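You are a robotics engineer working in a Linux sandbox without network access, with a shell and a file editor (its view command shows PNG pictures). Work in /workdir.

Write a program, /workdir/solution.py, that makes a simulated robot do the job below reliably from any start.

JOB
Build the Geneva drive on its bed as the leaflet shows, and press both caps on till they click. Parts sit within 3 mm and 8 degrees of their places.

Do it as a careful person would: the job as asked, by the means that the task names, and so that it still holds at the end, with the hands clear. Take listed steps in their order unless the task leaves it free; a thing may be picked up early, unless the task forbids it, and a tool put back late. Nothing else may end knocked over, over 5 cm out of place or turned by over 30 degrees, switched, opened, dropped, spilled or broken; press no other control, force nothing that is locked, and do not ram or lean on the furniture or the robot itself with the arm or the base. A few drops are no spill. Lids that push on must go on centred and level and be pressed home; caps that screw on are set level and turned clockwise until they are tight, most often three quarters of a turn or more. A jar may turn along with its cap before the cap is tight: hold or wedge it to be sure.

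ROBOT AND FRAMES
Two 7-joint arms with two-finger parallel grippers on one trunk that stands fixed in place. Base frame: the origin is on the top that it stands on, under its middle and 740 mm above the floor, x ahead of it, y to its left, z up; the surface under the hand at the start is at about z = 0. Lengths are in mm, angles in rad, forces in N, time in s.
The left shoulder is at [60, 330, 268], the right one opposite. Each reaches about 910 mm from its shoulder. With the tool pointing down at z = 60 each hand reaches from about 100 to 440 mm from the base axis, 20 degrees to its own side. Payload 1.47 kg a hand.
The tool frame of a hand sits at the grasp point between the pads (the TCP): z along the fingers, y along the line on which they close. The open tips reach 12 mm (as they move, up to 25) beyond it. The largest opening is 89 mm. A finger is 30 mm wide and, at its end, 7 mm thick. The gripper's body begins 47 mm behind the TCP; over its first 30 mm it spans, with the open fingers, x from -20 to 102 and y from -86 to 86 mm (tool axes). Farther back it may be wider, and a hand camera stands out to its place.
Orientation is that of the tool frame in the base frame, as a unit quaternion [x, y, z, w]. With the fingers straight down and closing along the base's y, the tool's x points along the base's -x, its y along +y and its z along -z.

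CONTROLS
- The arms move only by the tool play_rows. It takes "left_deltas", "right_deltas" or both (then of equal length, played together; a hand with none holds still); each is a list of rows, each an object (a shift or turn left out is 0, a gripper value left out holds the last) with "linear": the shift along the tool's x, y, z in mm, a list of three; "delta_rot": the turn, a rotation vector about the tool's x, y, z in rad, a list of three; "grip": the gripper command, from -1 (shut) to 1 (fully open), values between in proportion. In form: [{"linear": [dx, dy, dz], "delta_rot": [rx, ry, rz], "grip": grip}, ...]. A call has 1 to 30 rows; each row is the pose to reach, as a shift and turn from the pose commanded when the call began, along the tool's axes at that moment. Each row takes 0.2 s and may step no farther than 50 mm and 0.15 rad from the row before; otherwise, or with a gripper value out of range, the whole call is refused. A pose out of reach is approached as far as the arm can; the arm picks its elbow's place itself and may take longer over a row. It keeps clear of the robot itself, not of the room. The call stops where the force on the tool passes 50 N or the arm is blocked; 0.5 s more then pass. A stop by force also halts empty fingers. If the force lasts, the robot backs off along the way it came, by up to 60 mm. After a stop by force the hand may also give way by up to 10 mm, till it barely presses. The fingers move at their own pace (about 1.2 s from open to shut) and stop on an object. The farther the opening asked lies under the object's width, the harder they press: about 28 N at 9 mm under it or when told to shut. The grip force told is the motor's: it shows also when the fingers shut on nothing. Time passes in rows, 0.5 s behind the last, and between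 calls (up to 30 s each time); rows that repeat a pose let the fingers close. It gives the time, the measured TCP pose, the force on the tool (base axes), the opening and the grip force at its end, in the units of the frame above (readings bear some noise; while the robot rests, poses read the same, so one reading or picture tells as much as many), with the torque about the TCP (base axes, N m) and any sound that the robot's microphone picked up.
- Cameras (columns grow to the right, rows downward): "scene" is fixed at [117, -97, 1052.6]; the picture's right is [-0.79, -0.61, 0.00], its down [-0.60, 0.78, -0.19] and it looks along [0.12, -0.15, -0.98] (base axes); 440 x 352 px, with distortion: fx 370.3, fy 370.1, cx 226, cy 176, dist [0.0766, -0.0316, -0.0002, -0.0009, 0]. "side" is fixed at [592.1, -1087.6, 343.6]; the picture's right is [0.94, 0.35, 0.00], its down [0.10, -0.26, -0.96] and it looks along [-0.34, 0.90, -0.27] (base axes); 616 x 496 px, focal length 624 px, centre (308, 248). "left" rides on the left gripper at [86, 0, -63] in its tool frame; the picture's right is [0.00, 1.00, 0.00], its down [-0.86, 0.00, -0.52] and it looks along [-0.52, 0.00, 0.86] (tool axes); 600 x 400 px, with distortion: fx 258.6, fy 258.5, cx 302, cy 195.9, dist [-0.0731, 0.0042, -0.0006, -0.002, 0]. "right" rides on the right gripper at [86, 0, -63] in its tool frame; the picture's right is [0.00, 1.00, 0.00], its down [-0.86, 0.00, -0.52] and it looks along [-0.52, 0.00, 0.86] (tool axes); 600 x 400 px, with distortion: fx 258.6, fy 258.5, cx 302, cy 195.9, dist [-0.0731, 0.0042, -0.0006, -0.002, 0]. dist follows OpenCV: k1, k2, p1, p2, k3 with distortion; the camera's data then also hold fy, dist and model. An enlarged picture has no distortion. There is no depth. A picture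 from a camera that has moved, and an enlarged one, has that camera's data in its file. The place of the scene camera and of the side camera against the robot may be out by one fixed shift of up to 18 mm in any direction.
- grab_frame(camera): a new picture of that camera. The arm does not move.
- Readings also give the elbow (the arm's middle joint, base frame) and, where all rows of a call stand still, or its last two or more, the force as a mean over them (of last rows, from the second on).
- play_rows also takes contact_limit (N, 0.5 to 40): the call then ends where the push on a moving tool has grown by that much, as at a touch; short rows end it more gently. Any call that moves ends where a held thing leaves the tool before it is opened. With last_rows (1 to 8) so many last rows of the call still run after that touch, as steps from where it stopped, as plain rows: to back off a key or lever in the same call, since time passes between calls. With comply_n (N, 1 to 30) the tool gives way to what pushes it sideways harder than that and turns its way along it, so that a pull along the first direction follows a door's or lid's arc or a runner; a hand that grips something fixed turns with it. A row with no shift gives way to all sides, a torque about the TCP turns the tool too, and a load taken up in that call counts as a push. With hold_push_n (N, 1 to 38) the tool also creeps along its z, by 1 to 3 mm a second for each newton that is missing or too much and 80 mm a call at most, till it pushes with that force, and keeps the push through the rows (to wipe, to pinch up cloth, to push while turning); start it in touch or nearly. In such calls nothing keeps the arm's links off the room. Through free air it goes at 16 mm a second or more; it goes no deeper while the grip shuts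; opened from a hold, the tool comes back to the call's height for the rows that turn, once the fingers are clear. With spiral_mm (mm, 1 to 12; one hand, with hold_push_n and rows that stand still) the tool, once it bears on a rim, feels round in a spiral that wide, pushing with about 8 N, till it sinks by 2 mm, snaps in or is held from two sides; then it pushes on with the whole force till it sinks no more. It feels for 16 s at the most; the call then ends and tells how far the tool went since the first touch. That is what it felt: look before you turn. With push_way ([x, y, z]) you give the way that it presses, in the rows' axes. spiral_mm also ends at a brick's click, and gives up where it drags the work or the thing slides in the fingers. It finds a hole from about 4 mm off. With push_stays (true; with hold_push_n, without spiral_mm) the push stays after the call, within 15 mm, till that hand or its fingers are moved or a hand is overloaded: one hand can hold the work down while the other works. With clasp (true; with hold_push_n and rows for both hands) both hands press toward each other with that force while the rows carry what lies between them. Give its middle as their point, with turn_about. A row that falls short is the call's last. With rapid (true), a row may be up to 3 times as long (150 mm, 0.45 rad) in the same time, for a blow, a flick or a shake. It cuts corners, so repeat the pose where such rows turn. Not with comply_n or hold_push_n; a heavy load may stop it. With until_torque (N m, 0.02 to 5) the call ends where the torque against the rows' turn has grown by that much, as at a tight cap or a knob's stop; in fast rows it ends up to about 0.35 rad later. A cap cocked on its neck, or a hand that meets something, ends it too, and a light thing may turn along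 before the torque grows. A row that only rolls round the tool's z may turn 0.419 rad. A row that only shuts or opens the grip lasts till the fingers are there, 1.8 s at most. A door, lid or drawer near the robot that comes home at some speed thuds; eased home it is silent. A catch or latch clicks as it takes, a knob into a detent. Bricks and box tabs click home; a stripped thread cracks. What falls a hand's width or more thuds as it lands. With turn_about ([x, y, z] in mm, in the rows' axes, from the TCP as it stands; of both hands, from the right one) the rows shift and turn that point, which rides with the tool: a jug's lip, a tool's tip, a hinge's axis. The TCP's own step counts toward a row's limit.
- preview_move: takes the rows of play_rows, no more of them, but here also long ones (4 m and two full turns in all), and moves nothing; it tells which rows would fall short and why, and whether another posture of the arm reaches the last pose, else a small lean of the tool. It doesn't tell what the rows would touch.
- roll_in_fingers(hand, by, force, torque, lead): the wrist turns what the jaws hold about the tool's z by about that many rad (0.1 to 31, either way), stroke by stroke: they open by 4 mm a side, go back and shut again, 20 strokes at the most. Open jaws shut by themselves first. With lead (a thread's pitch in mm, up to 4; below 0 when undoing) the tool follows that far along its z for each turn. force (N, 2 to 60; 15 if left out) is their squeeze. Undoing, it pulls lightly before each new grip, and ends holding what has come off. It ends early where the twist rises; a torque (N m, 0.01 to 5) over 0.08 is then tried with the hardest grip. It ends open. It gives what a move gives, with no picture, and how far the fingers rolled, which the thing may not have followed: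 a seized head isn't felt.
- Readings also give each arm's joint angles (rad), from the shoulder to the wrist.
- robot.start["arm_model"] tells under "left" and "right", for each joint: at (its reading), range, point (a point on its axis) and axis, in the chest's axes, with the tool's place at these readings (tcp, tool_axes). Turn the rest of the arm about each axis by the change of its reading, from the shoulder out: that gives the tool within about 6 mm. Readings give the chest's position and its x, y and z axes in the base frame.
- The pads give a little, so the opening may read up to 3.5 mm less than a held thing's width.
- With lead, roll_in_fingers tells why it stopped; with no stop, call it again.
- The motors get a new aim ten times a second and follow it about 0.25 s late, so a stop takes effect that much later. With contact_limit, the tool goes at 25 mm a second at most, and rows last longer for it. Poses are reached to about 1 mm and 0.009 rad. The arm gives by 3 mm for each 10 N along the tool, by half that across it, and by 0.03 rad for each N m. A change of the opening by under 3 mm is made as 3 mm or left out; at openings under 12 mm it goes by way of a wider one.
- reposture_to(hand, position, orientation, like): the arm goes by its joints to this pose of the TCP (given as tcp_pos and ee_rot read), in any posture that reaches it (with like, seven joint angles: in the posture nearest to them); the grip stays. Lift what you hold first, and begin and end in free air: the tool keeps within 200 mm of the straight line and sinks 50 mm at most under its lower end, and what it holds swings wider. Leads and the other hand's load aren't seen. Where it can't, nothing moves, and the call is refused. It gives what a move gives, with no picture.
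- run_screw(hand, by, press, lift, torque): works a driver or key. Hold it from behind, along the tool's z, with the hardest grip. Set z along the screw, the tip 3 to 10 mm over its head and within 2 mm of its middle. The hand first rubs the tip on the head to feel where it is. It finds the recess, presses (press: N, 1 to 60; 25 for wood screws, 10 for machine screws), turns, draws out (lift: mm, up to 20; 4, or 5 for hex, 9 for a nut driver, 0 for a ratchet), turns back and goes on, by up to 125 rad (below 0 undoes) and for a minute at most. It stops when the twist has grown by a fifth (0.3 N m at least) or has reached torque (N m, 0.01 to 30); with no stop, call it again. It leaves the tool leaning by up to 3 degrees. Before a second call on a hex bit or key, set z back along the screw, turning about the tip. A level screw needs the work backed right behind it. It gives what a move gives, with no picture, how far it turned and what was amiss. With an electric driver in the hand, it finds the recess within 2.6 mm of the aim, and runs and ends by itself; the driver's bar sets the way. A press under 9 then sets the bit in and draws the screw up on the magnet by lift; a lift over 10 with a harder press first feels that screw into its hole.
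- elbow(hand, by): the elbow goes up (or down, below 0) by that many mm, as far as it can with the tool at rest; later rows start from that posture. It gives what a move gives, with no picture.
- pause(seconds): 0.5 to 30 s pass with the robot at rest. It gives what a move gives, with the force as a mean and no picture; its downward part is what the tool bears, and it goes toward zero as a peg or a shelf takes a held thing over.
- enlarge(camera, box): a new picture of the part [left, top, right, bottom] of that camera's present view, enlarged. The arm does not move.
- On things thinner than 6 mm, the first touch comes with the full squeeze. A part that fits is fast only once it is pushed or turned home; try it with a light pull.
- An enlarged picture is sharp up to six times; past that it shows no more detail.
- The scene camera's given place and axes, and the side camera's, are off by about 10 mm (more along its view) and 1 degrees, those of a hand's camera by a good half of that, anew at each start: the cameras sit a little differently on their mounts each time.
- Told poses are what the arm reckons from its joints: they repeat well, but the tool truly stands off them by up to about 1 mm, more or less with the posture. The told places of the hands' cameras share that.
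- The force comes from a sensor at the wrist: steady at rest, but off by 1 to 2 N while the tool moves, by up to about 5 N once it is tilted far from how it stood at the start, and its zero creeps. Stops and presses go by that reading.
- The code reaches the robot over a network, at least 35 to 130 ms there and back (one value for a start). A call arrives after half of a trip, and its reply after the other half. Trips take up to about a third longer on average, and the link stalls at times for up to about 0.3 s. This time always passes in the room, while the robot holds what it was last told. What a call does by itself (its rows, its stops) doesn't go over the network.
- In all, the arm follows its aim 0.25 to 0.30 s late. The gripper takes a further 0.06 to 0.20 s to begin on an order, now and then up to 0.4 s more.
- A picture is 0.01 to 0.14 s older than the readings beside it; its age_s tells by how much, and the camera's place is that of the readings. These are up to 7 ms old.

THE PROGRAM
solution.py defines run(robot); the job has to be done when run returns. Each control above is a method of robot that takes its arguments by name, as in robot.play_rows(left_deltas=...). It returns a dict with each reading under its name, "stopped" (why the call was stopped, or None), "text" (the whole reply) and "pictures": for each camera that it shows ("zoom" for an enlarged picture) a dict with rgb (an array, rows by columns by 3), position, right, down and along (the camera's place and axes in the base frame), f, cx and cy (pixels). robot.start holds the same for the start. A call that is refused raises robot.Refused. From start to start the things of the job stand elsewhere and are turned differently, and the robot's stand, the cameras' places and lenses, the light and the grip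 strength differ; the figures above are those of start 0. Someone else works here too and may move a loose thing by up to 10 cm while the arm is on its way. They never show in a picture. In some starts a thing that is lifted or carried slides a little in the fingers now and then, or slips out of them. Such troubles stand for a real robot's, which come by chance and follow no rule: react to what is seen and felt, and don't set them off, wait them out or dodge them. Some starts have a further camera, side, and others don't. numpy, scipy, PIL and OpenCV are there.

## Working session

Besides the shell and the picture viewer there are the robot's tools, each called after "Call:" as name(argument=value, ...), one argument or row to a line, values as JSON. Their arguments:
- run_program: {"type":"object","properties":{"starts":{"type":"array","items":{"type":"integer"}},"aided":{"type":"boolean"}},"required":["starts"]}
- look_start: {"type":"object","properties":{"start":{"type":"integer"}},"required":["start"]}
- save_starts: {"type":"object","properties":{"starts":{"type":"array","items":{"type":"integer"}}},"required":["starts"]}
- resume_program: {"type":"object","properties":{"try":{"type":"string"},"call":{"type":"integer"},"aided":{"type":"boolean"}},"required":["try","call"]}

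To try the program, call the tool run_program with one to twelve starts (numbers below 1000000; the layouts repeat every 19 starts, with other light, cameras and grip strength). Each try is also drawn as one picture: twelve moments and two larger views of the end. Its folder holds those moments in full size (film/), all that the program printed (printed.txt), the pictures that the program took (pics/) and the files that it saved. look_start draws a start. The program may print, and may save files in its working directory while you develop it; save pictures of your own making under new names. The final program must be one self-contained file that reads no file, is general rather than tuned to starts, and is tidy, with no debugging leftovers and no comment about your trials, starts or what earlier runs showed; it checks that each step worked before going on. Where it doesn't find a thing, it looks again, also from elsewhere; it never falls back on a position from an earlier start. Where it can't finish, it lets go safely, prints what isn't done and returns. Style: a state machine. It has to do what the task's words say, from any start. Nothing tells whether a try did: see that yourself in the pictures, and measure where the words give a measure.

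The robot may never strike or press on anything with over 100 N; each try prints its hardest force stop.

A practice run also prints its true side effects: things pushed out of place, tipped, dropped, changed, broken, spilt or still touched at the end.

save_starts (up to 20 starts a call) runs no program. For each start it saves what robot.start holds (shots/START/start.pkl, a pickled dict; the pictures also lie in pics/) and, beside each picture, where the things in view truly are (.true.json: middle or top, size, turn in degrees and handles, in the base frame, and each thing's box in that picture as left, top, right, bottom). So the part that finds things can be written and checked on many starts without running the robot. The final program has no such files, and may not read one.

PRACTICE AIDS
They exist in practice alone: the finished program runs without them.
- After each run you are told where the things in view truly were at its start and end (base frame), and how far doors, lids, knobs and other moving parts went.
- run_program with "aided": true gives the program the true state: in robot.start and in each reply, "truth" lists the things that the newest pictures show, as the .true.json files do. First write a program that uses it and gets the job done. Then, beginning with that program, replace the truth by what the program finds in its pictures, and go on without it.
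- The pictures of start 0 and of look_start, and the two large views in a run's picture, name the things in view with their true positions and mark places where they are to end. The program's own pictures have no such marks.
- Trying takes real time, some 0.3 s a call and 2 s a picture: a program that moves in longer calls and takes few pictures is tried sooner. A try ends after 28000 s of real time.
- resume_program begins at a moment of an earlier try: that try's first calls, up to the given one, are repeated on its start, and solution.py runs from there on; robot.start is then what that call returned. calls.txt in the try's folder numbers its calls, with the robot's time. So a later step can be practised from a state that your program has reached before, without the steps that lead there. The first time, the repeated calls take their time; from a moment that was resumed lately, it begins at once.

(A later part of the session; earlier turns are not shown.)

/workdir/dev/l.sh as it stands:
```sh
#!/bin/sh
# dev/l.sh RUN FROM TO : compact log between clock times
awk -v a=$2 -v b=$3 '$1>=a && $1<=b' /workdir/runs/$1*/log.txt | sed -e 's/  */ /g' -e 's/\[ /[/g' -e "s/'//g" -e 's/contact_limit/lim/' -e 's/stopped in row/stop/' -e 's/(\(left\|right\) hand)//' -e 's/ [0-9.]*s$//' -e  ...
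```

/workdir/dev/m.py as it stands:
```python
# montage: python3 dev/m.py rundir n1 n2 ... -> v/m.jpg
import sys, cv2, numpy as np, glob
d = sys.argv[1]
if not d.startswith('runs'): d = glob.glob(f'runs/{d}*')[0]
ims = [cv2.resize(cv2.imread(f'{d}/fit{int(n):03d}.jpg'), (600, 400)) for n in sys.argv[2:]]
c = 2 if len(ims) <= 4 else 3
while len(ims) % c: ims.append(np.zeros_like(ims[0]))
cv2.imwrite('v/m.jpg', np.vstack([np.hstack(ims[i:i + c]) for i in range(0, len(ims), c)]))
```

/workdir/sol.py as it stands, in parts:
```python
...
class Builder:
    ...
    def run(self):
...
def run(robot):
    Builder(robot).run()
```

Call:
run_program(
  starts=[0,1,2,3,4,5,6,7],
  aided=true,
)

```text
start 0: the program ran to its end; ended at 449 s after 363 calls; force stops 0; side effects: none; picture: runs/018_start0/film.png
truly, at the start (base frame, mm): drive bed middle [322.0, -333.0, 38.0], turned -125.0 degrees; short collar middle [166.0, 140.0, 4.0], turned 165.0 degrees; tall collar middle [447.0, -77.0, 9.0], turned -101.0 degrees; crank wheel middle [173.0, -5.0, 22.0], turned -137.0 degrees; pin roller middle [291.0, -170.0, 5.0], turned 36.0 degrees; star wheel middle [564.0, -427.0, 17.0], turned -37.0 degrees; crank handle middle [103.0, -174.0, 20.0], turned -180.0 degrees; index dial middle [454.0, -214.0, 5.0], turned 61.0 degrees; dial pointer middle [339.0, 2.0, 33.0], turned -29.0 degrees; post cap middle [541.0, -214.0, 8.0], turned -89.0 degrees; post cap middle [454.0, -599.0, 8.0], turned -78.0 degrees; leaflet middle [588.0, 12.0, 133.0], turned -46.0 degrees; pointer block middle [337.0, 3.0, 11.0], turned -29.0 degrees
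truly, at the end (base frame, mm): drive bed middle [322.0, -333.0, 38.0], turned -125.0 degrees; short collar middle [352.0, -291.0, 19.0], turned 98.0 degrees; tall collar middle [312.0, -348.0, 24.0], turned -94.0 degrees; crank wheel middle [352.0, -290.0, 45.0], turned 55.0 degrees; pin roller middle [372.0, -262.0, 36.0], turned 63.0 degrees; star wheel middle [311.0, -348.0, 49.0], turned -5.0 degrees; crank handle middle [360.0, -279.0, 76.0], turned 55.0 degrees; index dial middle [311.0, -348.0, 61.0], turned 55.0 degrees; dial pointer middle [282.0, -390.0, 41.0], turned -125.0 degrees; post cap middle [312.0, -348.0, 74.0], turned -108.0 degrees; post cap middle [352.0, -291.0, 74.0], turned -7.0 degrees
The Geneva drive is built.

start 1: the program ran to its end; ended at 561 s after 413 calls; force stops 0; side effects: none; picture: runs/018_start1/film.png
truly, at the start (base frame, mm): drive bed middle [369.0, -357.0, 38.0], turned 49.0 degrees; short collar middle [56.0, -104.0, 4.0], turned 52.0 degrees; tall collar middle [559.0, -546.0, 9.0], turned -110.0 degrees; crank wheel middle [280.0, -97.0, 22.0], turned 94.0 degrees; pin roller middle [224.0, -314.0, 5.0], turned 168.0 degrees; star wheel middle [620.0, -368.0, 17.0], turned 125.0 degrees; crank handle middle [307.0, -226.0, 20.0], turned -29.0 degrees; index dial middle [404.0, -557.0, 5.0], turned -57.0 degrees; dial pointer middle [326.0, 17.0, 34.0], turned -40.0 degrees; post cap middle [504.0, -475.0, 8.0], turned 97.0 degrees; post cap middle [444.0, -458.0, 8.0], turned -12.0 degrees; leaflet middle [534.0, 46.0, 133.0], turned -48.0 degrees; pointer block middle [325.0, 18.0, 11.0], turned -40.0 degrees
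truly, at the end (base frame, mm): drive bed middle [369.0, -357.0, 38.0], turned 49.0 degrees; short collar middle [335.0, -396.0, 19.0], turned -106.0 degrees; tall collar middle [381.0, -343.0, 24.0], turned -93.0 degrees; crank wheel middle [335.0, -396.0, 45.0], turned -128.0 degrees; pin roller middle [314.0, -423.0, 36.0], turned -153.0 degrees; star wheel middle [381.0, -343.0, 49.0], turned 109.0 degrees; crank handle middle [327.0, -406.0, 76.0], turned -130.0 degrees; index dial middle [381.0, -343.0, 61.0], turned -11.0 degrees; dial pointer middle [415.0, -304.0, 41.0], turned 49.0 degrees; post cap middle [381.0, -343.0, 74.0], turned 113.0 degrees; post cap middle [336.0, -396.0, 74.0], turned 38.0 degrees
CALIBRATE (bed): the arm fell short
GRASP (short collar): it is not where it was
GRASP (star wheel): stopped in row 8 (right hand): the held thing left the tool; the commanded pose is now the measured one
The Geneva drive is built.

start 2: the program ran to its end; ended at 146 s after 136 calls; force stops 0; side effects: none; picture: runs/018_start2/film.png
truly, at the start (base frame, mm): drive bed middle [330.0, -248.0, 38.0], turned 129.0 degrees; short collar middle [158.0, -332.0, 4.0], turned -101.0 degrees; tall collar middle [540.0, -550.0, 9.0], turned 115.0 degrees; crank wheel middle [124.0, 183.0, 22.0], turned 121.0 degrees; pin roller middle [223.0, -104.0, 5.0], turned 69.0 degrees; star wheel middle [594.0, -340.0, 17.0], turned -160.0 degrees; crank handle middle [166.0, -90.0, 20.0], turned 28.0 degrees; index dial middle [581.0, -175.0, 5.0], turned -44.0 degrees; dial pointer middle [434.0, -41.0, 34.0], turned -22.0 degrees; post cap middle [521.0, -437.0, 8.0], turned -168.0 degrees; post cap middle [385.0, -438.0,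 8.0], turned 22.0 degrees; pointer block middle [433.0, -40.0, 11.0], turned -22.0 degrees; leaflet middle [567.0, 63.0, 133.0], turned -47.0 degrees
truly, at the end (base frame, mm): drive bed middle [330.0, -248.0, 38.0], turned 129.0 degrees; short collar middle [158.0, -332.0, 4.0], turned -101.0 degrees; tall collar middle [540.0, -550.0, 9.0], turned 115.0 degrees; crank wheel middle [124.0, 183.0, 22.0], turned 121.0 degrees; pin roller middle [223.0, -104.0, 5.0], turned 69.0 degrees; star wheel middle [594.0, -340.0, 17.0], turned -160.0 degrees; crank handle middle [166.0, -90.0, 20.0], turned 28.0 degrees; index dial middle [581.0, -175.0, 5.0], turned -44.0 degrees; dial pointer middle [434.0, -41.0, 34.0], turned -22.0 degrees; post cap middle [521.0, -437.0, 8.0], turned -168.0 degrees; post cap middle [385.0, -438.0, 8.0], turned 22.0 degrees
GRASP (short collar): the arm can't get down there
GRASP (short collar): the arm can't get down there
GRASP (short collar): the arm can't get down there
CHOOSE (short collar): there is no way to take it
CHOOSE (short collar): there is no way to take it
CHOOSE (short collar): there is no way to take it
CHOOSE (short collar): there is no way to take it
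CHOOSE (short collar): there is no way to take it
CHOOSE (short collar): there is no way to take it
CHOOSE (short collar): there is no way to take it
CHOOSE (short collar): there is no way to take it
Not fitted: short collar, tall collar, crank wheel, roller, star wheel, handle, dial, pointer, cap, cap

start 3: the program ran to its end; ended at 680 s after 549 calls; force stops 0; side effects: none; picture: runs/018_start3/film.png
truly, at the start (base frame, mm): drive bed middle [357.0, -209.0, 38.0], turned -45.0 degrees; short collar middle [238.0, 141.0, 4.0], turned 98.0 degrees; tall collar middle [237.0, -307.0, 9.0], turned -94.0 degrees; crank wheel middle [100.0, -154.0, 22.0], turned -145.0 degrees; pin roller middle [92.0, 124.0, 5.0], turned -66.0 degrees; star wheel middle [530.0, -321.0, 17.0], turned -45.0 degrees; crank handle middle [191.0, -234.0, 20.0], turned -23.0 degrees; index dial middle [254.0, -18.0, 5.0], turned -128.0 degrees; dial pointer middle [356.0, -3.0, 33.0], turned -30.0 degrees; post cap middle [411.0, -91.0, 8.0], turned -1.0 degrees; post cap middle [415.0, -537.0, 8.0], turned 176.0 degrees; leaflet middle [584.0, 12.0, 133.0], turned -40.0 degrees; pointer block middle [355.0, -2.0, 11.0], turned -30.0 degrees
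truly, at the end (base frame, mm): drive bed middle [357.0, -209.0, 38.0], turned -45.0 degrees; short collar middle [321.0, -172.0, 19.0], turned 39.0 degrees; tall collar middle [370.0, -221.0, 24.0], turned -83.0 degrees; crank wheel middle [320.0, -172.0, 45.0], turned 133.0 degrees; pin roller middle [264.0, -48.0, 6.0], turned -85.0 degrees; star wheel middle [530.0, -321.0, 17.0], turned -45.0 degrees; crank handle middle [191.0, -234.0, 20.0], turned -23.0 degrees; index dial middle [254.0, -18.0, 5.0], turned -128.0 degrees; dial pointer middle [356.0, -3.0, 33.0], turned -30.0 degrees; post cap middle [411.0, -91.0, 8.0], turned -1.0 degrees; post cap middle [415.0, -537.0, 8.0], turned 176.0 degrees
GRASP (roller): it is not where it was
CHECK (roller): it is not seen in its place
SEARCH (roller): the arm fell short
SEARCH (roller): the arm fell short
SEARCH (roller): the arm fell short
SEARCH (roller): the arm fell short
SEARCH (roller): the arm fell short
SEARCH (roller): the arm fell short
SEARCH (roller): it is nowhere to be seen
Not fitted: roller, star wheel, handle, dial, pointer, cap, cap

start 4: the program ran to its end; ended at 515 s after 413 calls; force stops 1, the hardest at 63 N; side effects: none; picture: runs/018_start4/film.png
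truly, at the start (base frame, mm): drive bed middle [389.0, 35.0, 38.0], turned 3.0 degrees; short collar middle [712.0, -32.0, 4.0], turned 43.0 degrees; tall collar middle [591.0, -142.0, 9.0], turned 58.0 degrees; crank wheel middle [71.0, 138.0, 22.0], turned 38.0 degrees; pin roller middle [226.0, 135.0, 5.0], turned -139.0 degrees; star wheel middle [811.0, 16.0, 17.0], turned 88.0 degrees; crank handle middle [371.0, -133.0, 20.0], turned -131.0 degrees; index dial middle [557.0, 87.0, 5.0], turned 159.0 degrees; dial pointer middle [371.0, 167.0, 34.0], turned 17.0 degrees; post cap middle [675.0, -99.0, 8.0], turned -154.0 degrees; post cap middle [691.0, 54.0, 8.0], turned 132.0 degrees; pointer block middle [370.0, 166.0, 11.0], turned 17.0 degrees; leaflet middle [572.0, 329.0, 133.0], turned 0.0 degrees
truly, at the end (base frame, mm): drive bed middle [389.0, 35.0, 38.0], turned 3.0 degrees; short collar middle [338.0, 32.0, 19.0], turned 28.0 degrees; tall collar middle [408.0, 36.0, 24.0], turned 60.0 degrees; crank wheel middle [338.0, 32.0, 45.0], turned -178.0 degrees; pin roller middle [302.0, 31.0, 36.0], turned -92.0 degrees; star wheel middle [408.0, 36.0, 49.0], turned 63.0 degrees; crank handle middle [324.0, 32.0, 76.0], turned -178.0 degrees; index dial middle [408.0, 35.0, 61.0], turned 123.0 degrees; dial pointer middle [459.0, 39.0, 41.0], turned 3.0 degrees; post cap middle [337.0, 32.0, 74.0], turned -118.0 degrees; post cap middle [407.0, 36.0, 74.0], turned 117.0 degrees
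INSERT (short collar): it stops 51.9 mm short
INSERT (short collar): it stops 53.7 mm short
CARRY (handle): stopped in row 6 (left hand): the held thing left the tool; the commanded pose is now the measured one
FINISH (cap): the arm fell short
The Geneva drive is built.

start 5: the program ran to its end; ended at 383 s after 350 calls; force stops 0; side effects: none; picture: runs/018_start5/film.png
truly, at the start (base frame, mm): drive bed middle [355.0, -192.0, 38.0], turned -38.0 degrees; short collar middle [132.0, -224.0, 4.0], turned 40.0 degrees; tall collar middle [491.0, -535.0, 9.0], turned -8.0 degrees; crank wheel middle [185.0, 142.0, 22.0], turned 68.0 degrees; pin roller middle [196.0, -121.0, 5.0], turned 161.0 degrees; star wheel middle [590.0, -249.0, 17.0], turned 139.0 degrees; crank handle middle [125.0, 17.0, 20.0], turned 62.0 degrees; index dial middle [413.0, -425.0, 5.0], turned 171.0 degrees; dial pointer middle [271.0, 53.0, 34.0], turned -59.0 degrees; post cap middle [216.0, -236.0, 8.0], turned 35.0 degrees; post cap middle [529.0, -363.0, 8.0], turned 3.0 degrees; leaflet middle [551.0, 66.0, 133.0], turned -43.0 degrees; pointer block middle [271.0, 55.0, 11.0], turned -59.0 degrees
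truly, at the end (base frame, mm): drive bed middle [355.0, -192.0, 38.0], turned -38.0 degrees; short collar middle [314.0, -160.0, 19.0], turned 31.0 degrees; tall collar middle [369.0, -203.0, 24.0], turned 47.0 degrees; crank wheel middle [314.0, -160.0, 45.0], turned 142.0 degrees; pin roller middle [296.0, -150.0, 37.0], turned 47.0 degrees; star wheel middle [590.0, -249.0, 17.0], turned 139.0 degrees; crank handle middle [125.0, 17.0, 20.0], turned 62.0 degrees; index dial middle [413.0, -425.0, 5.0], turned 171.0 degrees; dial pointer middle [271.0, 53.0, 34.0], turned -59.0 degrees; post cap middle [216.0, -236.0, 8.0], turned 35.0 degrees; post cap middle [529.0, -363.0, 8.0], turned 3.0 degrees
CHECK (roller): it is not seen in its place
SEARCH (roller): the arm fell short
SEARCH (roller): the arm fell short
CHOOSE (roller): there is no way to take it
CHOOSE (roller): there is no way to take it
CHOOSE (roller): there is no way to take it
CHOOSE (roller): there is no way to take it
CHOOSE (roller): there is no way to take it
CHOOSE (roller): there is no way to take it
CHOOSE (roller): there is no way to take it
CHOOSE (roller): there is no way to take it
Not fitted: roller, star wheel, handle, dial, pointer, cap, cap

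start 6: the program ran to its end; ended at 715 s after 552 calls; force stops 0; side effects: none; picture: runs/018_start6/film.png
truly, at the start (base frame, mm): drive bed middle [244.0, -219.0, 38.0], turned -134.0 degrees; short collar middle [407.0, -116.0, 4.0], turned 63.0 degrees; tall collar middle [369.0, -81.0, 9.0], turned 114.0 degrees; crank wheel middle [176.0, 81.0, 22.0], turned -144.0 degrees; pin roller middle [253.0, -62.0, 5.0], turned 45.0 degrees; star wheel middle [508.0, -319.0, 17.0], turned 52.0 degrees; crank handle middle [102.0, -110.0, 20.0], turned 147.0 degrees; index dial middle [332.0, -428.0, 5.0], turned 52.0 degrees; dial pointer middle [318.0, -16.0, 34.0], turned -40.0 degrees; post cap middle [455.0, -527.0, 8.0], turned 133.0 degrees; post cap middle [458.0, -93.0, 8.0], turned 44.0 degrees; leaflet middle [592.0, 1.0, 133.0], turned -47.0 degrees; pointer block middle [317.0, -15.0, 11.0], turned -40.0 degrees
truly, at the end (base frame, mm): drive bed middle [244.0, -219.0, 38.0], turned -134.0 degrees; short collar middle [280.0, -182.0, 19.0], turned 93.0 degrees; tall collar middle [231.0, -232.0, 24.0], turned 163.0 degrees; crank wheel middle [279.0, -182.0, 45.0], turned 46.0 degrees; pin roller middle [304.0, -157.0, 36.0], turned 32.0 degrees; star wheel middle [231.0, -232.0, 49.0], turned 106.0 degrees; crank handle middle [290.0, -172.0, 76.0], turned 46.0 degrees; index dial middle [231.0, -232.0, 61.0], turned 106.0 degrees; dial pointer middle [196.0, -269.0, 41.0], turned -134.0 degrees; post cap middle [455.0, -527.0, 8.0], turned 133.0 degrees; post cap middle [285.0, -179.0, 78.0], turned 71.0 degrees
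CHECK (cap): it sits 0.2 mm high and 0 degrees off
PRESS (cap): it hasn't clicked
APPROACH (cap): it is not where it was
SEARCH (cap): it is nowhere to be seen
RELOCATE (cap): the arm fell short
SEARCH (cap): it is nowhere to be seen
Not fitted: cap, cap

start 7: the program ran to its end; ended at 557 s after 456 calls; force stops 0; side effects: none; picture: runs/018_start7/film.png
truly, at the start (base frame, mm): drive bed middle [488.0, -67.0, 38.0], turned 91.0 degrees; short collar middle [620.0, 89.0, 4.0], turned -168.0 degrees; tall collar middle [704.0, 49.0, 9.0], turned -107.0 degrees; crank wheel middle [228.0, -1.0, 22.0], turned -63.0 degrees; pin roller middle [363.0, -144.0, 5.0], turned -53.0 degrees; star wheel middle [858.0, 10.0, 17.0], turned -21.0 degrees; crank handle middle [478.0, -307.0, 20.0], turned -41.0 degrees; index dial middle [699.0, -88.0, 5.0], turned -49.0 degrees; dial pointer middle [358.0, 82.0, 34.0], turned 1.0 degrees; post cap middle [822.0, -249.0, 8.0], turned -103.0 degrees; post cap middle [597.0, -89.0, 8.0], turned -56.0 degrees; pointer block middle [356.0, 82.0, 11.0], turned 1.0 degrees; leaflet middle [571.0, 258.0, 133.0], turned -2.0 degrees
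truly, at the end (base frame, mm): drive bed middle [488.0, -67.0, 38.0], turned 91.0 degrees; short collar middle [489.0, -120.0, 19.0], turned -167.0 degrees; tall collar middle [487.0, -50.0, 24.0], turned -90.0 degrees; crank wheel middle [489.0, -120.0, 45.0], turned -86.0 degrees; pin roller middle [491.0, -154.0, 36.0], turned 20.0 degrees; star wheel middle [487.0, -50.0, 49.0], turned 32.0 degrees; crank handle middle [490.0, -133.0, 76.0], turned -86.0 degrees; index dial middle [487.0, -50.0, 61.0], turned -28.0 degrees; dial pointer middle [486.0, 2.0, 41.0], turned 91.0 degrees; post cap middle [489.0, -119.0, 74.0], turned -32.0 degrees; post cap middle [487.0, -49.0, 74.0], turned -55.0 degrees
CALIBRATE (bed): the arm fell short
CARRY (handle): there is no clear way
CARRY (handle): there is no clear way
CARRY (handle): there is no clear way
The Geneva drive is built.
```

```bash
cd /workdir
grep -n "force on the tool\|passed\|blocked" runs/018_start4/log.txt | cut -c1-250 | head; grep -n "!!" runs/018_start4/log.txt | cut -c1-120; dev/l.sh 018_start4 60 112 190
```

```text
96: 135.8 #103    play l 16 [-5.6 -0.1 14.6] {'comply_n': 1, 'contact_limit': 5} p [333.6  35.   45.2] F [ 0.1 -0.8  0.4] T [15. -4.  5.] o 26.0 q5 -1.2 stopped in row 15 (left hand): the force on the tool passed its limit at 63 N (the readings are f
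60: 105.6 #72 !! Trouble it stops 51.9 mm short
79: 119.0 #88 !! Trouble it stops 53.7 mm short
250: 308.3 #237 !! Trouble stopped in row 6 (left hand): the held thing left the tool; the commanded pose is now the mea
448: 514.7 #413 !! Trouble the arm fell short
 61.9 #36 play l 12 [31.7 -433.5 0.8] p [60.2 749.9 510.6] F [0.1 -0.1 -0.1] o 88.8 
 65.2 #37 repo l 0 p [60.7 750. 510.6] F [-0.1 -0.1 -0.2] o 88.8 
 65.2 #46 fit7 bed 0.77 moved [-15.5 -6.9 7.4] [0.2 1. 0.1] err [-14.3 -7.3 8.9] 0.3 tilt 0
 65.2 #46 stock8 short collar [1.3 0.5 0. ] 0.0; tall collar [0.4 0.5 -0.5] 0.0; crank wheel [4.6 -1.5 -0.5] -1.4; roller [2.6 -1.4 0. ] 0.0; star wheel [0.9 1.8 0. ] 0.1; handle [1.2 -0.7 0
 65.2 #46 CHOOSE 
 65.2 #46 APPROACH short collar left pick [744.5 -1. 11.5] place [405.4 5.3]
 74.2 #47 repo l 0 p [61. 749.8 510.5] F [-0.1 -0.1 -0.1] o 88.8 
 79.0 #49 play l 20 [-392. 520.6 0.9] p [580.3 356.8 510.2] F [-0.2 -0.1 0. ] o 88.8 
 83.1 #50 play l 17 [46.1 388.9 399.8] p [699.6 -25.5 118.9] F [0. -0.6 -0.7] o 88.8 
 83.1 #51 fit9 short collar 0.70 moved [-1.5 -0.9 -1.7] [0.2 0.2 -2.6] err [-0.2 -0.4 -1.7] 0.0 tilt 0
 83.1 #51 fit10 tall collar 0.30 moved [1.7 -3.3 -0.4] [-0. 0.1 4.4] err [123.9 107.2 -0.9] 0.0 tilt 0
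 83.1 #51 GRASP short collar 
 84.7 #52 play l 1 [-2.5 -0. 1.4] p [697.8 -24.5 117.6] F [-0.1 -0.2 0. ] o 37.5 
 89.0 #54 play l 8 [-3.7 -0.1 91.3] {lim: 5} p [710. -31.4 27. ] F [0.1 0. 0. ] o 37.5 
 89.0 #55 fit11 short collar 0.69 moved [0.5 0.1 2. ] [0.1 -0.2 -0.1] err [0.3 -0.3 0.4] 0.0 tilt 0
 90.0 #56 play l 1 [0.8 -0.2 -2.3] p [710.3 -31.8 29.4] F [-0.3 -0.3 0. ] o 37.5 
 91.6 #57 play l 2 [0. 0. 0.] p [710.6 -31.7 29.9] F [0. -0.2 0.1] o 26.0 
 93.9 #58 play l 8 [3.5 -0. -90.7] p [698.3 -24.8 118.9] F [0. -0.1 -0.3] o 26.0 
 93.9 #58 CARRY short collar 
 96.8 #60 play l 11 [-334.2 131.3 -74.9] p [335.7 32.1 126.6] F [0.2 -0.2 -0.4] o 26.0 
 96.8 #61 fit12 short collar 0.78 moved [-0.4 -0. -0.5] [0.4 0.5 -0.6] err [-0.2 -0.2 -0.5] 0.0 tilt 0
 96.8 #62 fit13 bed 0.67 moved [-0. -0.2 0.4] [-0. 0.4 0.1] err [1.2 -0.6 1.9] 0.3 tilt 0
 96.8 #62 ALIGN short collar 
 98.0 #63 play l 1 [-1.2 -1.3 7.7] p [337.3 32.4 119.5] F [0. -0.1 -0.5] o 26.0 rel [1. -0.2 73.7] [-0.1 0.1 -0.1]
 98.8 #65 play l 1 [-1.6 -0. 4.4] {lim: 5} p [336.1 33.3 114.3] F [0. 0. -0.5] o 26.0 rel [-0.6 -0.1 68.5] [-0. 0.2 -0.1]
 98.8 #66 fit14 short collar 0.77 moved [-0. 0. 0.2] [-0.3 0. -0.3] err [-1. -0.1 -0.6] 0.0 tilt 1
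 98.8 #67 fit15 bed 0.68 moved [-0.3 0.1 0.1] [0.1 0. 0. ] err [0.9 -0.5 2. ] 0.3 tilt 0
 100.2 #68 play l 2 [-0.2 0.2 4.5] {lim: 5} p [336.8 32.7 110.6] F [-0.1 -0.2 -0.5] o 26.0 rel [0.7 -0.5 64.8] [-0. -0.2 -0. ]
 100.2 #68 INSERT short collar 
 103.3 #69 play l 13 [-2.6 0. 12.5] {comply_n: 1, lim: 14} p [336.9 32.3 99.2] F [-0.2 0.4 3.1] o 26.0 rel [0.9 -0.2 53.4] [0.1 0.1 0.1]
 104.3 #70 play l 9 [-8. -0. 39.6] {comply_n: 1, lim: 12} p [337.3 32. 99. ] F [0.8 -1. -0.4] o 26.0 stop 3 : LIMIT; the commanded pose now lies on the rows line, as far along as the tool go
 105.6 #71 play l 20 [-4. -0. 19.3] {comply_n: 1, lim: 5} p [337. 32.1 97.7] F [0.9 -0.7 0.4] o 26.0 stop 4 : LIMIT; the commanded pose now lies on the rows line, as far along as the tool go
 105.6 #72 fit16 short collar 0.41 moved [-3.5 3.2 -0.4] [-1.8 -1. -0.9] err [-3.5 2. -2.6] 0.0 tilt 12
 105.6 #72 !! Trouble it stops 51.9 mm short
 105.6 #72 RECOVER short collar 
 107.8 #73 paus l 0 {seconds: 1.5} p [337. 32.1 97.7] F [0.6 -0.4 0.1] o 26.0 
 109.0 #74 play l 3 [4.2 0. -20.7] p [336.5 32.4 119.3] F [0. -0.2 -0.5] o 26.0 
 109.0 #74 CARRY short collar 
 110.3 #76 play l 3 [1.8 -0.3 -9.4] p [337.1 32.4 128.4] F [0. -0.1 -0.4] o 26.0 
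 110.3 #77 fit17 short collar 0.38 moved [-3.4 2.9 -0.3] [-1.8 -0.3 -0.4] err [-3.3 2. -2.8] 0.0 tilt 12
 110.3 #78 fit18 bed 0.68 moved [0.4 -0.2 -0.2] [-0.1 0. 0. ] err [1.3 -0.7 1.9] 0.3 tilt 0
 110.3 #78 ALIGN short collar 
 111.5 #79 play l 1 [-2.2 -0. 9.5] p [336.5 32.4 119.1] F [0. -0.2 -0.4] o 26.0 rel [0.1 0. 73.4] [0.1 -0.1 0.1]
```

```bash
cd /workdir; dev/l.sh 018_start4 112 146 230; sed -n 96p runs/018_start4/log.txt; python3 dev/m.py 018_start4 11 14 16 17
```

```text
 112.3 #81 play l 1 [-0.7 -0.4 4.4] {lim: 5} p [337.3 33.2 113.6] F [0.2 -0.2 -0.5] o 26.0 rel [0.2 -1. 67.9] [0.1 0. -0.4]
 112.3 #82 fit19 short collar 0.38 moved [-3.5 3.1 -0.3] [-1.4 -0.9 0.2] err [-3.2 2. -2.6] 0.0 tilt 12
 112.3 #83 fit20 bed 0.68 moved [-0.1 0.1 -0. ] [0.1 -0.1 -0.1] err [1.2 -0.6 1.8] 0.3 tilt 0
 113.6 #84 play l 2 [-0.9 0.8 4. ] {lim: 5} p [337.2 32.3 110.4] F [0. 0.1 -0.5] o 26.0 rel [0.9 -0.2 64.9] [-0.1 0. 0.1]
 113.6 #84 INSERT short collar 
 116.8 #85 play l 13 [-2.6 -0. 12.6] {comply_n: 1, lim: 14} p [337. 32.3 97.9] F [1.8 -1.8 -0.4] o 26.0 rel [0.8 -0.1 52.4] [-0.1 -0.1 0.1]
 117.7 #86 play l 8 [-8. -0.1 38.5] {comply_n: 1, lim: 12} p [337. 32. 97.] F [1.1 -1.1 -1.1] o 26.0 stop 2 : LIMIT; the commanded pose now lies on the rows line, as far along as the tool got rel [0.9 0.1 51.5] [0. 0. 0.1]
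 119.0 #87 play l 20 [-4. -0. 19.4] {comply_n: 1, lim: 5} p [337. 32.1 97. ] F [0.3 -0.4 -0.1] o 26.0 stop 4 : LIMIT; the commanded pose now lies on the rows line, as far along as the tool got rel [0.9 0.1 51.5] [-0.1 0. 0.1]
 119.0 #88 fit21 short collar 0.62 moved [-0.8 1. 2.2] [2.8 6.6 0.4] err [-0.8 -0.2 0.3] 0.0 tilt 11
 119.0 #88 !! Trouble it stops 53.7 mm short
 119.0 #88 RECOVER short collar 
 121.3 #89 paus l 0 {seconds: 1.5} p [337. 32. 97.] F [0.2 -0.3 -0.1] o 26.0 
 122.4 #90 play l 3 [3.9 0. -18.9] p [337. 31.7 116.2] F [0.1 -0.1 -0.6] o 25.5 
 122.4 #90 CARRY short collar 
 123.7 #92 play l 3 [-0.2 0.5 -10.2] p [335.6 33.5 126.1] F [0.1 -0.2 -0.6] o 25.5 
 123.7 #93 fit22 short collar 0.77 moved [-0. -0.4 -0.5] [3.1 0.3 -0.8] err [-0.5 -0.2 0.1] 0.0 tilt 3
 123.7 #94 fit23 bed 0.68 moved [-0.1 -0. 0.2] [-0.2 0. 0. ] err [1.1 -0.6 2. ] 0.3 tilt 0
 123.7 #94 ALIGN short collar 
 124.9 #95 play l 1 [-4.3 0.2 8.5] p [334.2 34.1 116.7] F [0. -0.4 -0.6] o 25.5 rel [0.2 0.5 73. ] [-0.2 0.3 -0.1]
 125.7 #97 play l 1 [-1.4 -0.7 3.8] {lim: 5} p [334.8 34.9 112.6] F [-0.1 -0.2 -0.3] o 25.5 rel [0.3 -0.9 68.9] [-0. -0.5 -0. ]
 125.7 #98 fit24 short collar 0.76 moved [-0. -0.1 0. ] [0.3 0.2 -0.2] err [-0. -0.4 -0.2] 0.0 tilt 1
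 125.7 #99 fit25 bed 0.70 moved [-0. -0.1 -0.2] [0. -0.1 -0. ] err [1.1 -0.7 1.8] 0.3 tilt 0
 127.1 #100 play l 2 [-2.1 0.4 4.9] {lim: 5} p [334.5 34.7 106.2] F [-0.2 -0.1 -0.5] o 25.5 rel [0.2 -0.2 62.9] [-0. 0.2 -0.3]
 127.1 #100 INSERT short collar 
 129.9 #101 play l 11 [-3.9 -0.1 10.2] {comply_n: 1, lim: 14} p [333.8 34.6 96.4] F [0. -0.2 -0.5] o 25.5 rel [-0.3 0.4 53.1] [-0. 0.2 -0.3]
 132.2 #102 play l 9 [-14.4 -0.2 37.5] {comply_n: 1, lim: 12} p [334.1 35. 55.9] F [0. -0.2 -0.4] o 25.5 q5 -0.9 rel [-0.3 -0.2 12.6] [-0.1 0.1 -0.1]
 135.8 #103 play l 16 [-5.6 -0.1 14.6] {comply_n: 1, lim: 5} p [333.6 35. 45.2] F [0.1 -0.8 0.4] o 26.0 q5 -1.2 stop 15 : the force on the tool passed its limit at 63 N (the readings are from after the stop) {stops so far: 1, the 
 135.8 #103 RELEASE short collar 
 137.2 #104 play l 2 [-0. 0. -0.] p [333.8 34.8 43.9] F [-0.2 0. 0.7] o 37.3 q5 -1.2 {stops so far: 1, the hardest at 63 N} rel [-0.4 0.2 0.6] [-0.1 0.2 -0.1]
 138.8 #105 play l 5 [26.1 0.4 -68.2] p [333.5 34.6 117.1] F [0.1 0. -0.4] o 37.3 {stops so far: 1, the hardest at 63 N} 
 138.8 #105 CHECK short collar 
 140.6 #106 play l 2 [-0. -0. -0.] p [333.7 34.5 117.1] F [0.1 -0.2 -0.3] o 88.8 {stops so far: 1, the hardest at 63 N} 
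 140.6 #107 fit26 bed 0.70 moved [0.1 0.4 0.1] [-0.1 0. -0.1] err [1.2 -0.3 1.9] 0.1 tilt 0
 140.6 #108 fit27 short collar 0.71 moved [0. 0. -0.7] [-0.2 0. 0.2] err [0.4 -0.2 -0. ] 0.0 tilt 0
 140.6 #108 CHOOSE short collar 
 140.6 #108 APPROACH tall collar left pick [705.4 -3.4 11.5] place [450.3 -1.6]
 144.1 #110 play l 9 [272.3 -33.3 103.1] p [577.2 -128.2 117.9] F [-0.4 -0.1 -0.6] o 88.8 {stops so far: 1, the hardest at 63 N} 
 144.1 #111 fit28 tall collar 0.75 moved [-0.6 -0.1 -0.3] [0.4 0.2 1.9] err [-0.3 0.4 -0.8] 0.0 tilt 0
 144.1 #111 GRASP tall collar 
 145.5 #112 play l 1 [0.6 0.1 -0.7] p [577.7 -128.2 119.4] F [0.2 -0.2 -0.3] o 37.3 {stops so far: 1, the hardest at 63 N} 
 135.8 #103    play l 16 [-5.6 -0.1 14.6] {'comply_n': 1, 'contact_limit': 5} p [333.6  35.   45.2] F [ 0.1 -0.8  0.4] T [15. -4.  5.] o 26.0 q5 -1.2 stopped in row 15 (left hand): the force on the tool passed its limit at 63 N (the readings are from after the stop) {'stops so far': '1, the hardest at 63 N'} rel [-0.6 -0.   1.9] [ 0.2 -0.2 -0.2]
```

View /workdir/v/m.jpg

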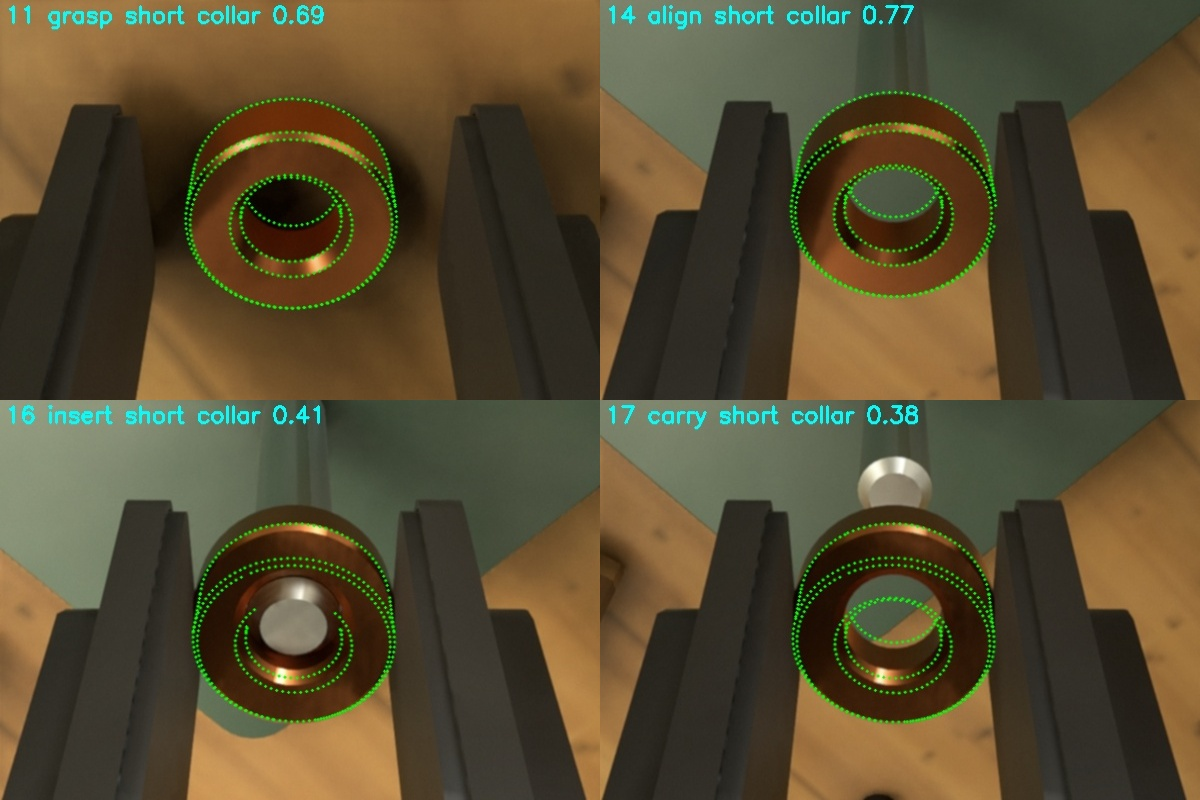

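```bash
cd /workdir; grep -n "!!" runs/018_start5/log.txt | head -1 | cut -c1-60;  t=$(grep "!!" runs/018_start5/log.txt | head -1 | awk '{print $1}'); dev/l.sh 018_start5 $(python3 -c "print($t-36)") $t 220
```

```text
164: 225.0 #162 !! Trouble it is not seen in its place
 190.3 #141 play r 8 [-0.1 0. -88.2] p [195.2 -121.7 115.4] F [0.2 -0.3 -0.6] o 12.0 
 190.3 #141 CARRY roller 
 194.2 #143 play r 16 [30.9 87.6 -10.8] p [286.2 -138.6 126. ] F [0.1 -0.3 -0.6] o 12.0 
 194.2 #144 fit36 roller 0.71 moved [-0.5 0.4 -0.5] [0.4 0.2 -0. ] err [-1.5 1.1 -1.2] 0.0 tilt 1
 194.2 #145 fit37 bed 0.83 moved [0.1 -0.3 0.3] [0. 0.2 -0. ] err [0.6 -0.7 2. ] 0.2 tilt 0
 194.2 #146 fit38 crank wheel 0.75 moved [-0.3 0.1 -0.9] [-0.2 -0.2 -0. ] err [-0.4 -0.3 -0.6] 0.0 tilt 0
 194.2 #146 ALIGN roller 
 196.1 #147 play r 1 [0.8 -0. 8.9] p [286.8 -138.9 117.4] F [0.2 -0.2 0.1] o 12.0 rel [-0.3 -0.3 58.3] [0.1 0.1 -0.3]
 198.3 #149 play r 3 [-0.3 -0.1 38.3] {lim: 5} p [287. -139.4 79.1] F [0. -0.4 -0.1] o 12.0 rel [0.2 -0. 20. ] [0.1 0.1 0.2]
 198.3 #150 fit39 roller 0.70 moved [0.1 0.1 -0.3] [0.1 -0.1 0.1] err [-1.7 1.1 -1.5] 0.0 tilt 1
 198.3 #151 fit40 bed 0.85 moved [0. 0.2 0.1] [-0.1 -0.3 0. ] err [0.6 -0.6 2.2] 0.2 tilt 0
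 198.3 #152 fit41 crank wheel 0.72 moved [-0.1 -0. 0.4] [0.1 0.3 -0.1] err [-0.4 -0.2 -0.4] -0.1 tilt 0
 199.9 #153 play r 2 [-0.5 -0.1 4.4] {lim: 5} p [287.1 -139.1 74.5] F [0.1 -0.2 -0.2] o 12.0 rel [0.7 -0.2 14.8] [-0.4 -0.5 0.2]
 199.9 #153 INSERT roller 
 202.9 #154 play r 12 [-0.3 -0.1 11.8] {comply_n: 1, lim: 14} p [289. -139.1 67.1] F [2. -1.7 8.2] o 12.0 rel [2.2 -1.7 7.4] [-0.3 -0.8 -0.2]
 219.4 #155 play r 3 [0. 0. 0.] {hold_push_n: 8, spiral_mm: 4} p [290.9 -145.5 55.9] F [0.1 -0.4 7.3] o 12.0 stop 3 : it sank and bears again, or is held from two sides {the right tool went since the first touch: [2.0, -
 220.3 #156 play r 1 [0. 0. -0.8] {comply_n: 1, lim: 5} p [291. -145.3 57. ] F [0.1 -0.5 -0.4] o 12.0 rel [7.5 1.5 -2.7] [0.2 -0.4 -0.4]
 220.3 #156 RELEASE roller 
 221.8 #157 play r 2 [0. 0. 0.] p [290.9 -145.4 56.9] F [-0.1 -0.3 -0.4] o 22.4 rel [7.5 1.6 -2.8] [0.2 -0.4 -0.4]
 223.2 #158 play r 4 [1.1 0.1 -57.5] p [291.3 -145.4 115. ] F [0.1 -0.3 -0.3] o 22.4 
 223.2 #158 CHECK roller 
 225.0 #159 play r 2 [0. 0. 0.] p [291. -145.6 113.9] F [0.1 -0.3 -0.3] o 88.8 
 225.0 #160 fit42 bed 0.85 moved [-0.2 -0.1 -0.1] [0. 0.2 -0. ] err [0.4 -0.7 2. ] 0.2 tilt 0
 225.0 #161 fit43 crank wheel 0.75 moved [0.7 -0. -0.3] [-0.1 -0.2 -0.4] err [0.1 -0.3 -0.6] -0.5 tilt 0
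 225.0 #162 fit44 roller 0.18 moved [2.5 1.5 -3.3] [-0.1 0.1 -0.8] err [-6.8 13. -4.4] 0.0 tilt 90
 225.0 #162 !! Trouble it is not seen in its place
 225.0 #162 RECOVER roller 
```

```bash
cd /workdir; t=$(grep "!!" runs/018_start3/log.txt | sed -n 2p | awk '{print $1}'); dev/l.sh 018_start3 $(python3 -c "print($t-36)") $t 200 | grep -v "bed 0\|crank wheel 0"
```

```text
 213.2 #160 play r 8 [-6.6 -0.1 -93. ] p [151.9 162.4 119.6] F [0.2 -0.2 -0.4] o 11.8 
 213.2 #160 CARRY roller 
 218.7 #162 play r 20 [249.6 -4.1 -108.9] p [290.9 -70.4 129.1] F [0.2 -0.3 -0.2] o 11.8 
 220.7 #163 play r 7 [-69.3 9.2 25.7] p [294.9 -144.1 129.2] F [0.2 0. -0.3] o 11.8 
 220.7 #164 fit39 roller 0.82 moved [-0.2 -0.5 -0.6] [0.1 -0.2 -0.2] err [1.1 -1.4 -0.6] 0.0 tilt 1
 220.7 #166 ALIGN roller 
 222.6 #167 play r 1 [3. -0.8 8.9] p [294.7 -145.3 120.1] F [0.2 -0.2 -0.2] o 11.8 rel [-0.3 -0.3 57.6] [0.1 0.3 -0.1]
 224.8 #169 play r 3 [13.5 0.5 35.1] {lim: 5} p [294.8 -144.9 82.2] F [0.4 -0.1 -0.3] o 11.8 rel [-0.3 0.2 19.7] [-0. -0.2 0. ]
 224.8 #170 fit42 roller 0.75 moved [0.9 -0.5 -0. ] [-0.3 -0. 0.2] err [1.9 -2.6 -1.6] 0.0 tilt 1
 226.4 #173 play r 2 [2.4 -0.4 3.8] {lim: 5} p [293.5 -144.2 77.7] F [0.3 -0.1 -0.4] o 11.8 rel [0.4 -0.2 14.9] [-0.2 0.2 0.2]
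 226.4 #173 INSERT roller 
 229.4 #174 play r 12 [4.2 0.1 11.2] {comply_n: 1, lim: 14} p [293.5 -142.2 70.4] F [-1.4 1.8 9. ] o 11.8 rel [1.9 1.3 7.6] [0. -0. 0.1]
 242.1 #175 play r 3 [-0. -0. 0.] {hold_push_n: 8, spiral_mm: 4} p [284.7 -137.1 54.6] F [-0.3 0.5 6.9] o 11.8 stop 3 : it sank and bears again, or is held from two sides {the right tool went since th
 243.9 #176 play r 6 [-1.8 0. -4.9] {comply_n: 1, lim: 5} p [284.9 -136.8 59.2] F [0.2 -0.2 -0.3] o 11.8 rel [12. -1. -3.6] [0.8 -0.1 0.9]
 243.9 #176 RELEASE roller 
 245.0 #177 play r 2 [-0. 0. 0.] p [284.9 -136.8 59.1] F [0.2 -0.2 -0.1] o 22.9 rel [12. -1. -3.7] [0.8 -0.1 0.9]
 246.4 #178 play r 4 [-19.4 0.5 -53.7] p [284.3 -137. 116.6] F [0.2 -0.2 -0.2] o 22.9 
 246.4 #178 CHECK roller 
 248.4 #179 play r 2 [0. -0. 0.] p [284.4 -136.9 116.6] F [0.2 -0.1 -0.2] o 88.8 
 248.4 #182 fit47 roller 0.17 moved [-5.5 -0.2 -0.2] [-0.1 -0.1 -0.9] err [27.1 -99. 29.5] 0.0 tilt 90
 248.4 #182 !! Trouble it is not seen in its place
 248.4 #182 RECOVER roller 
```

```bash
cd /workdir; cp runs/018_start3/fit042.jpg runs/018_start5/fit942.jpg;  cp runs/018_start3/fit044.jpg runs/018_start5/fit944.jpg; python3 dev/m.py 018_start5 39 41 942 944; grep -h "fit.* roller" runs/018_start[01467]/log.txt | awk '{$1="";$2="";print}' | cut -c1-120
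```

```text
  fit36 roller 0.82 moved [-0.3 -0.7 -0.3] [-0.2 0.2 -1.6] err [ 0.1 0.1 -0.3] 0.0 tilt 0 0.1s
  fit37 roller 0.88 moved [-0.3 -0.1 -0.9] [-0.1 0.6 -3.3] err [-0.3 -0.1 -1.2] 0.0 tilt 0 0.1s
  fit38 roller 0.84 moved [-0.2 -0.7 -0.7] [-1. -0. 0.6] err [-0.3 -1.3 -1.8] 0.0 tilt 1 0.1s
  fit41 roller 0.83 moved [ 0.1 -0.2 -0.4] [0. 0. 0.3] err [-0.6 -1.3 -2.1] 0.0 tilt 1 0.1s
  fit46 roller 0.75 moved [0. 0.2 0.1] [-0.3 0.6 2. ] err [-0. 0.2 -0.8] 0.0 tilt 0 0.1s
  fit39 roller 0.88 moved [-1.6 -1.4 -0.9] [ 0.1 0.1 -2.3] err [-0.9 -0.7 -0.9] 0.0 tilt 0 0.1s
  fit40 roller 0.83 moved [-0.8 -0.4 0.3] [ 0. 0.3 -0.5] err [-1.6 -1.1 -0.6] 0.0 tilt 0 0.1s
  fit41 roller 0.79 moved [ 0.1 -1.2 0.2] [-0.2 0.1 -0.5] err [-1.2 -2.3 -1. ] 0.0 tilt 0 0.1s
  fit44 roller 0.83 moved [-0.2 -0.2 -0. ] [-0. 0. 0.2] err [-1. -2.7 -1.1] 0.0 tilt 1 0.1s
  fit49 roller 0.74 moved [-0.2 -0.2 -0.4] [-0.2 0.6 -1.6] err [ 0.5 -1.4 -0.6] 0.0 tilt 0 0.1s
  fit44 roller 0.71 moved [-2.8 1.1 -0.1] [ 0.3 0.2 -0.9] err [-0.2 -0.2 -0.1] 0.0 tilt 0 0.1s
  fit45 roller 0.83 moved [-0.6 0.2 -0.6] [0.3 0.5 0.4] err [-0.8 -0.1 -0.7] 0.0 tilt 0 0.1s
  fit46 roller 0.74 moved [-1.1 -0.4 -0.7] [0.3 0.3 1.3] err [-1.5 -1. -1.9] 0.0 tilt 1 0.1s
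  fit49 roller 0.65 moved [-0.1 0.2 0. ] [ 0.3 0.1 -1. ] err [-2.4 -0.4 -1.1] 0.0 tilt 1 0.1s
  fit54 roller 0.67 moved [-0.3 0.1 0.1] [0. 0.2 2.4] err [ 0.5 -0.2 0.1] 0.0 tilt 0 0.1s
  fit34 roller 0.77 moved [ 1.2 0.6 -0.3] [-0.5 0.2 4. ] err [ 0.2 -0.5 -0.3] 0.0 tilt 0 0.1s
  fit35 roller 0.83 moved [-0.4 -0.6 -1. ] [-0.7 0.3 5.1] err [-0.1 -1.1 -1.2] 0.0 tilt 0 0.1s
  fit36 roller 0.68 moved [-0.5 -0.4 -0.5] [0. 0.8 0.3] err [-1.1 -0.8 -2. ] 0.0 tilt 2 0.1s
  fit39 roller 0.78 moved [0.5 0.1 0.1] [-0.5 -0.4 -0.3] err [-0.9 -1.1 -1.5] 0.0 tilt 2 0.1s
  fit44 roller 0.70 moved [0.2 0.2 0.2] [-0.3 0.5 -1.6] err [ 0.1 0. -0.3] 0.0 tilt 0 0.1s
  fit35 roller 0.76 moved [ 0.4 0.2 -0.3] [-0.1 0.4 5. ] err [-0.2 -0.8 -0.3] 0.0 tilt 0 0.1s
  fit36 roller 0.88 moved [-0.7 -0.7 -0.5] [-0.4 0.5 -7.7] err [-0.8 -1.5 -0.9] 0.0 tilt 0 0.1s
  fit37 roller 0.84 moved [ 0.7 -0.4 -0.6] [-0.2 -0.4 0.1] err [ 1. -2.5 -1.7] 0.0 tilt 1 0.1s
  fit40 roller 0.85 moved [ 0.2 -0. 0.5] [-0. -0. 0.3] err [ 1.1 -2.6 -1.1] 0.0 tilt 2 0.1s
  fit45 roller 0.72 moved [ 0.1 -0.1 0. ] [-0.7 0.4 1.1] err [ 1. -1.5 0.1] 0.0 tilt 0 0.1s
```

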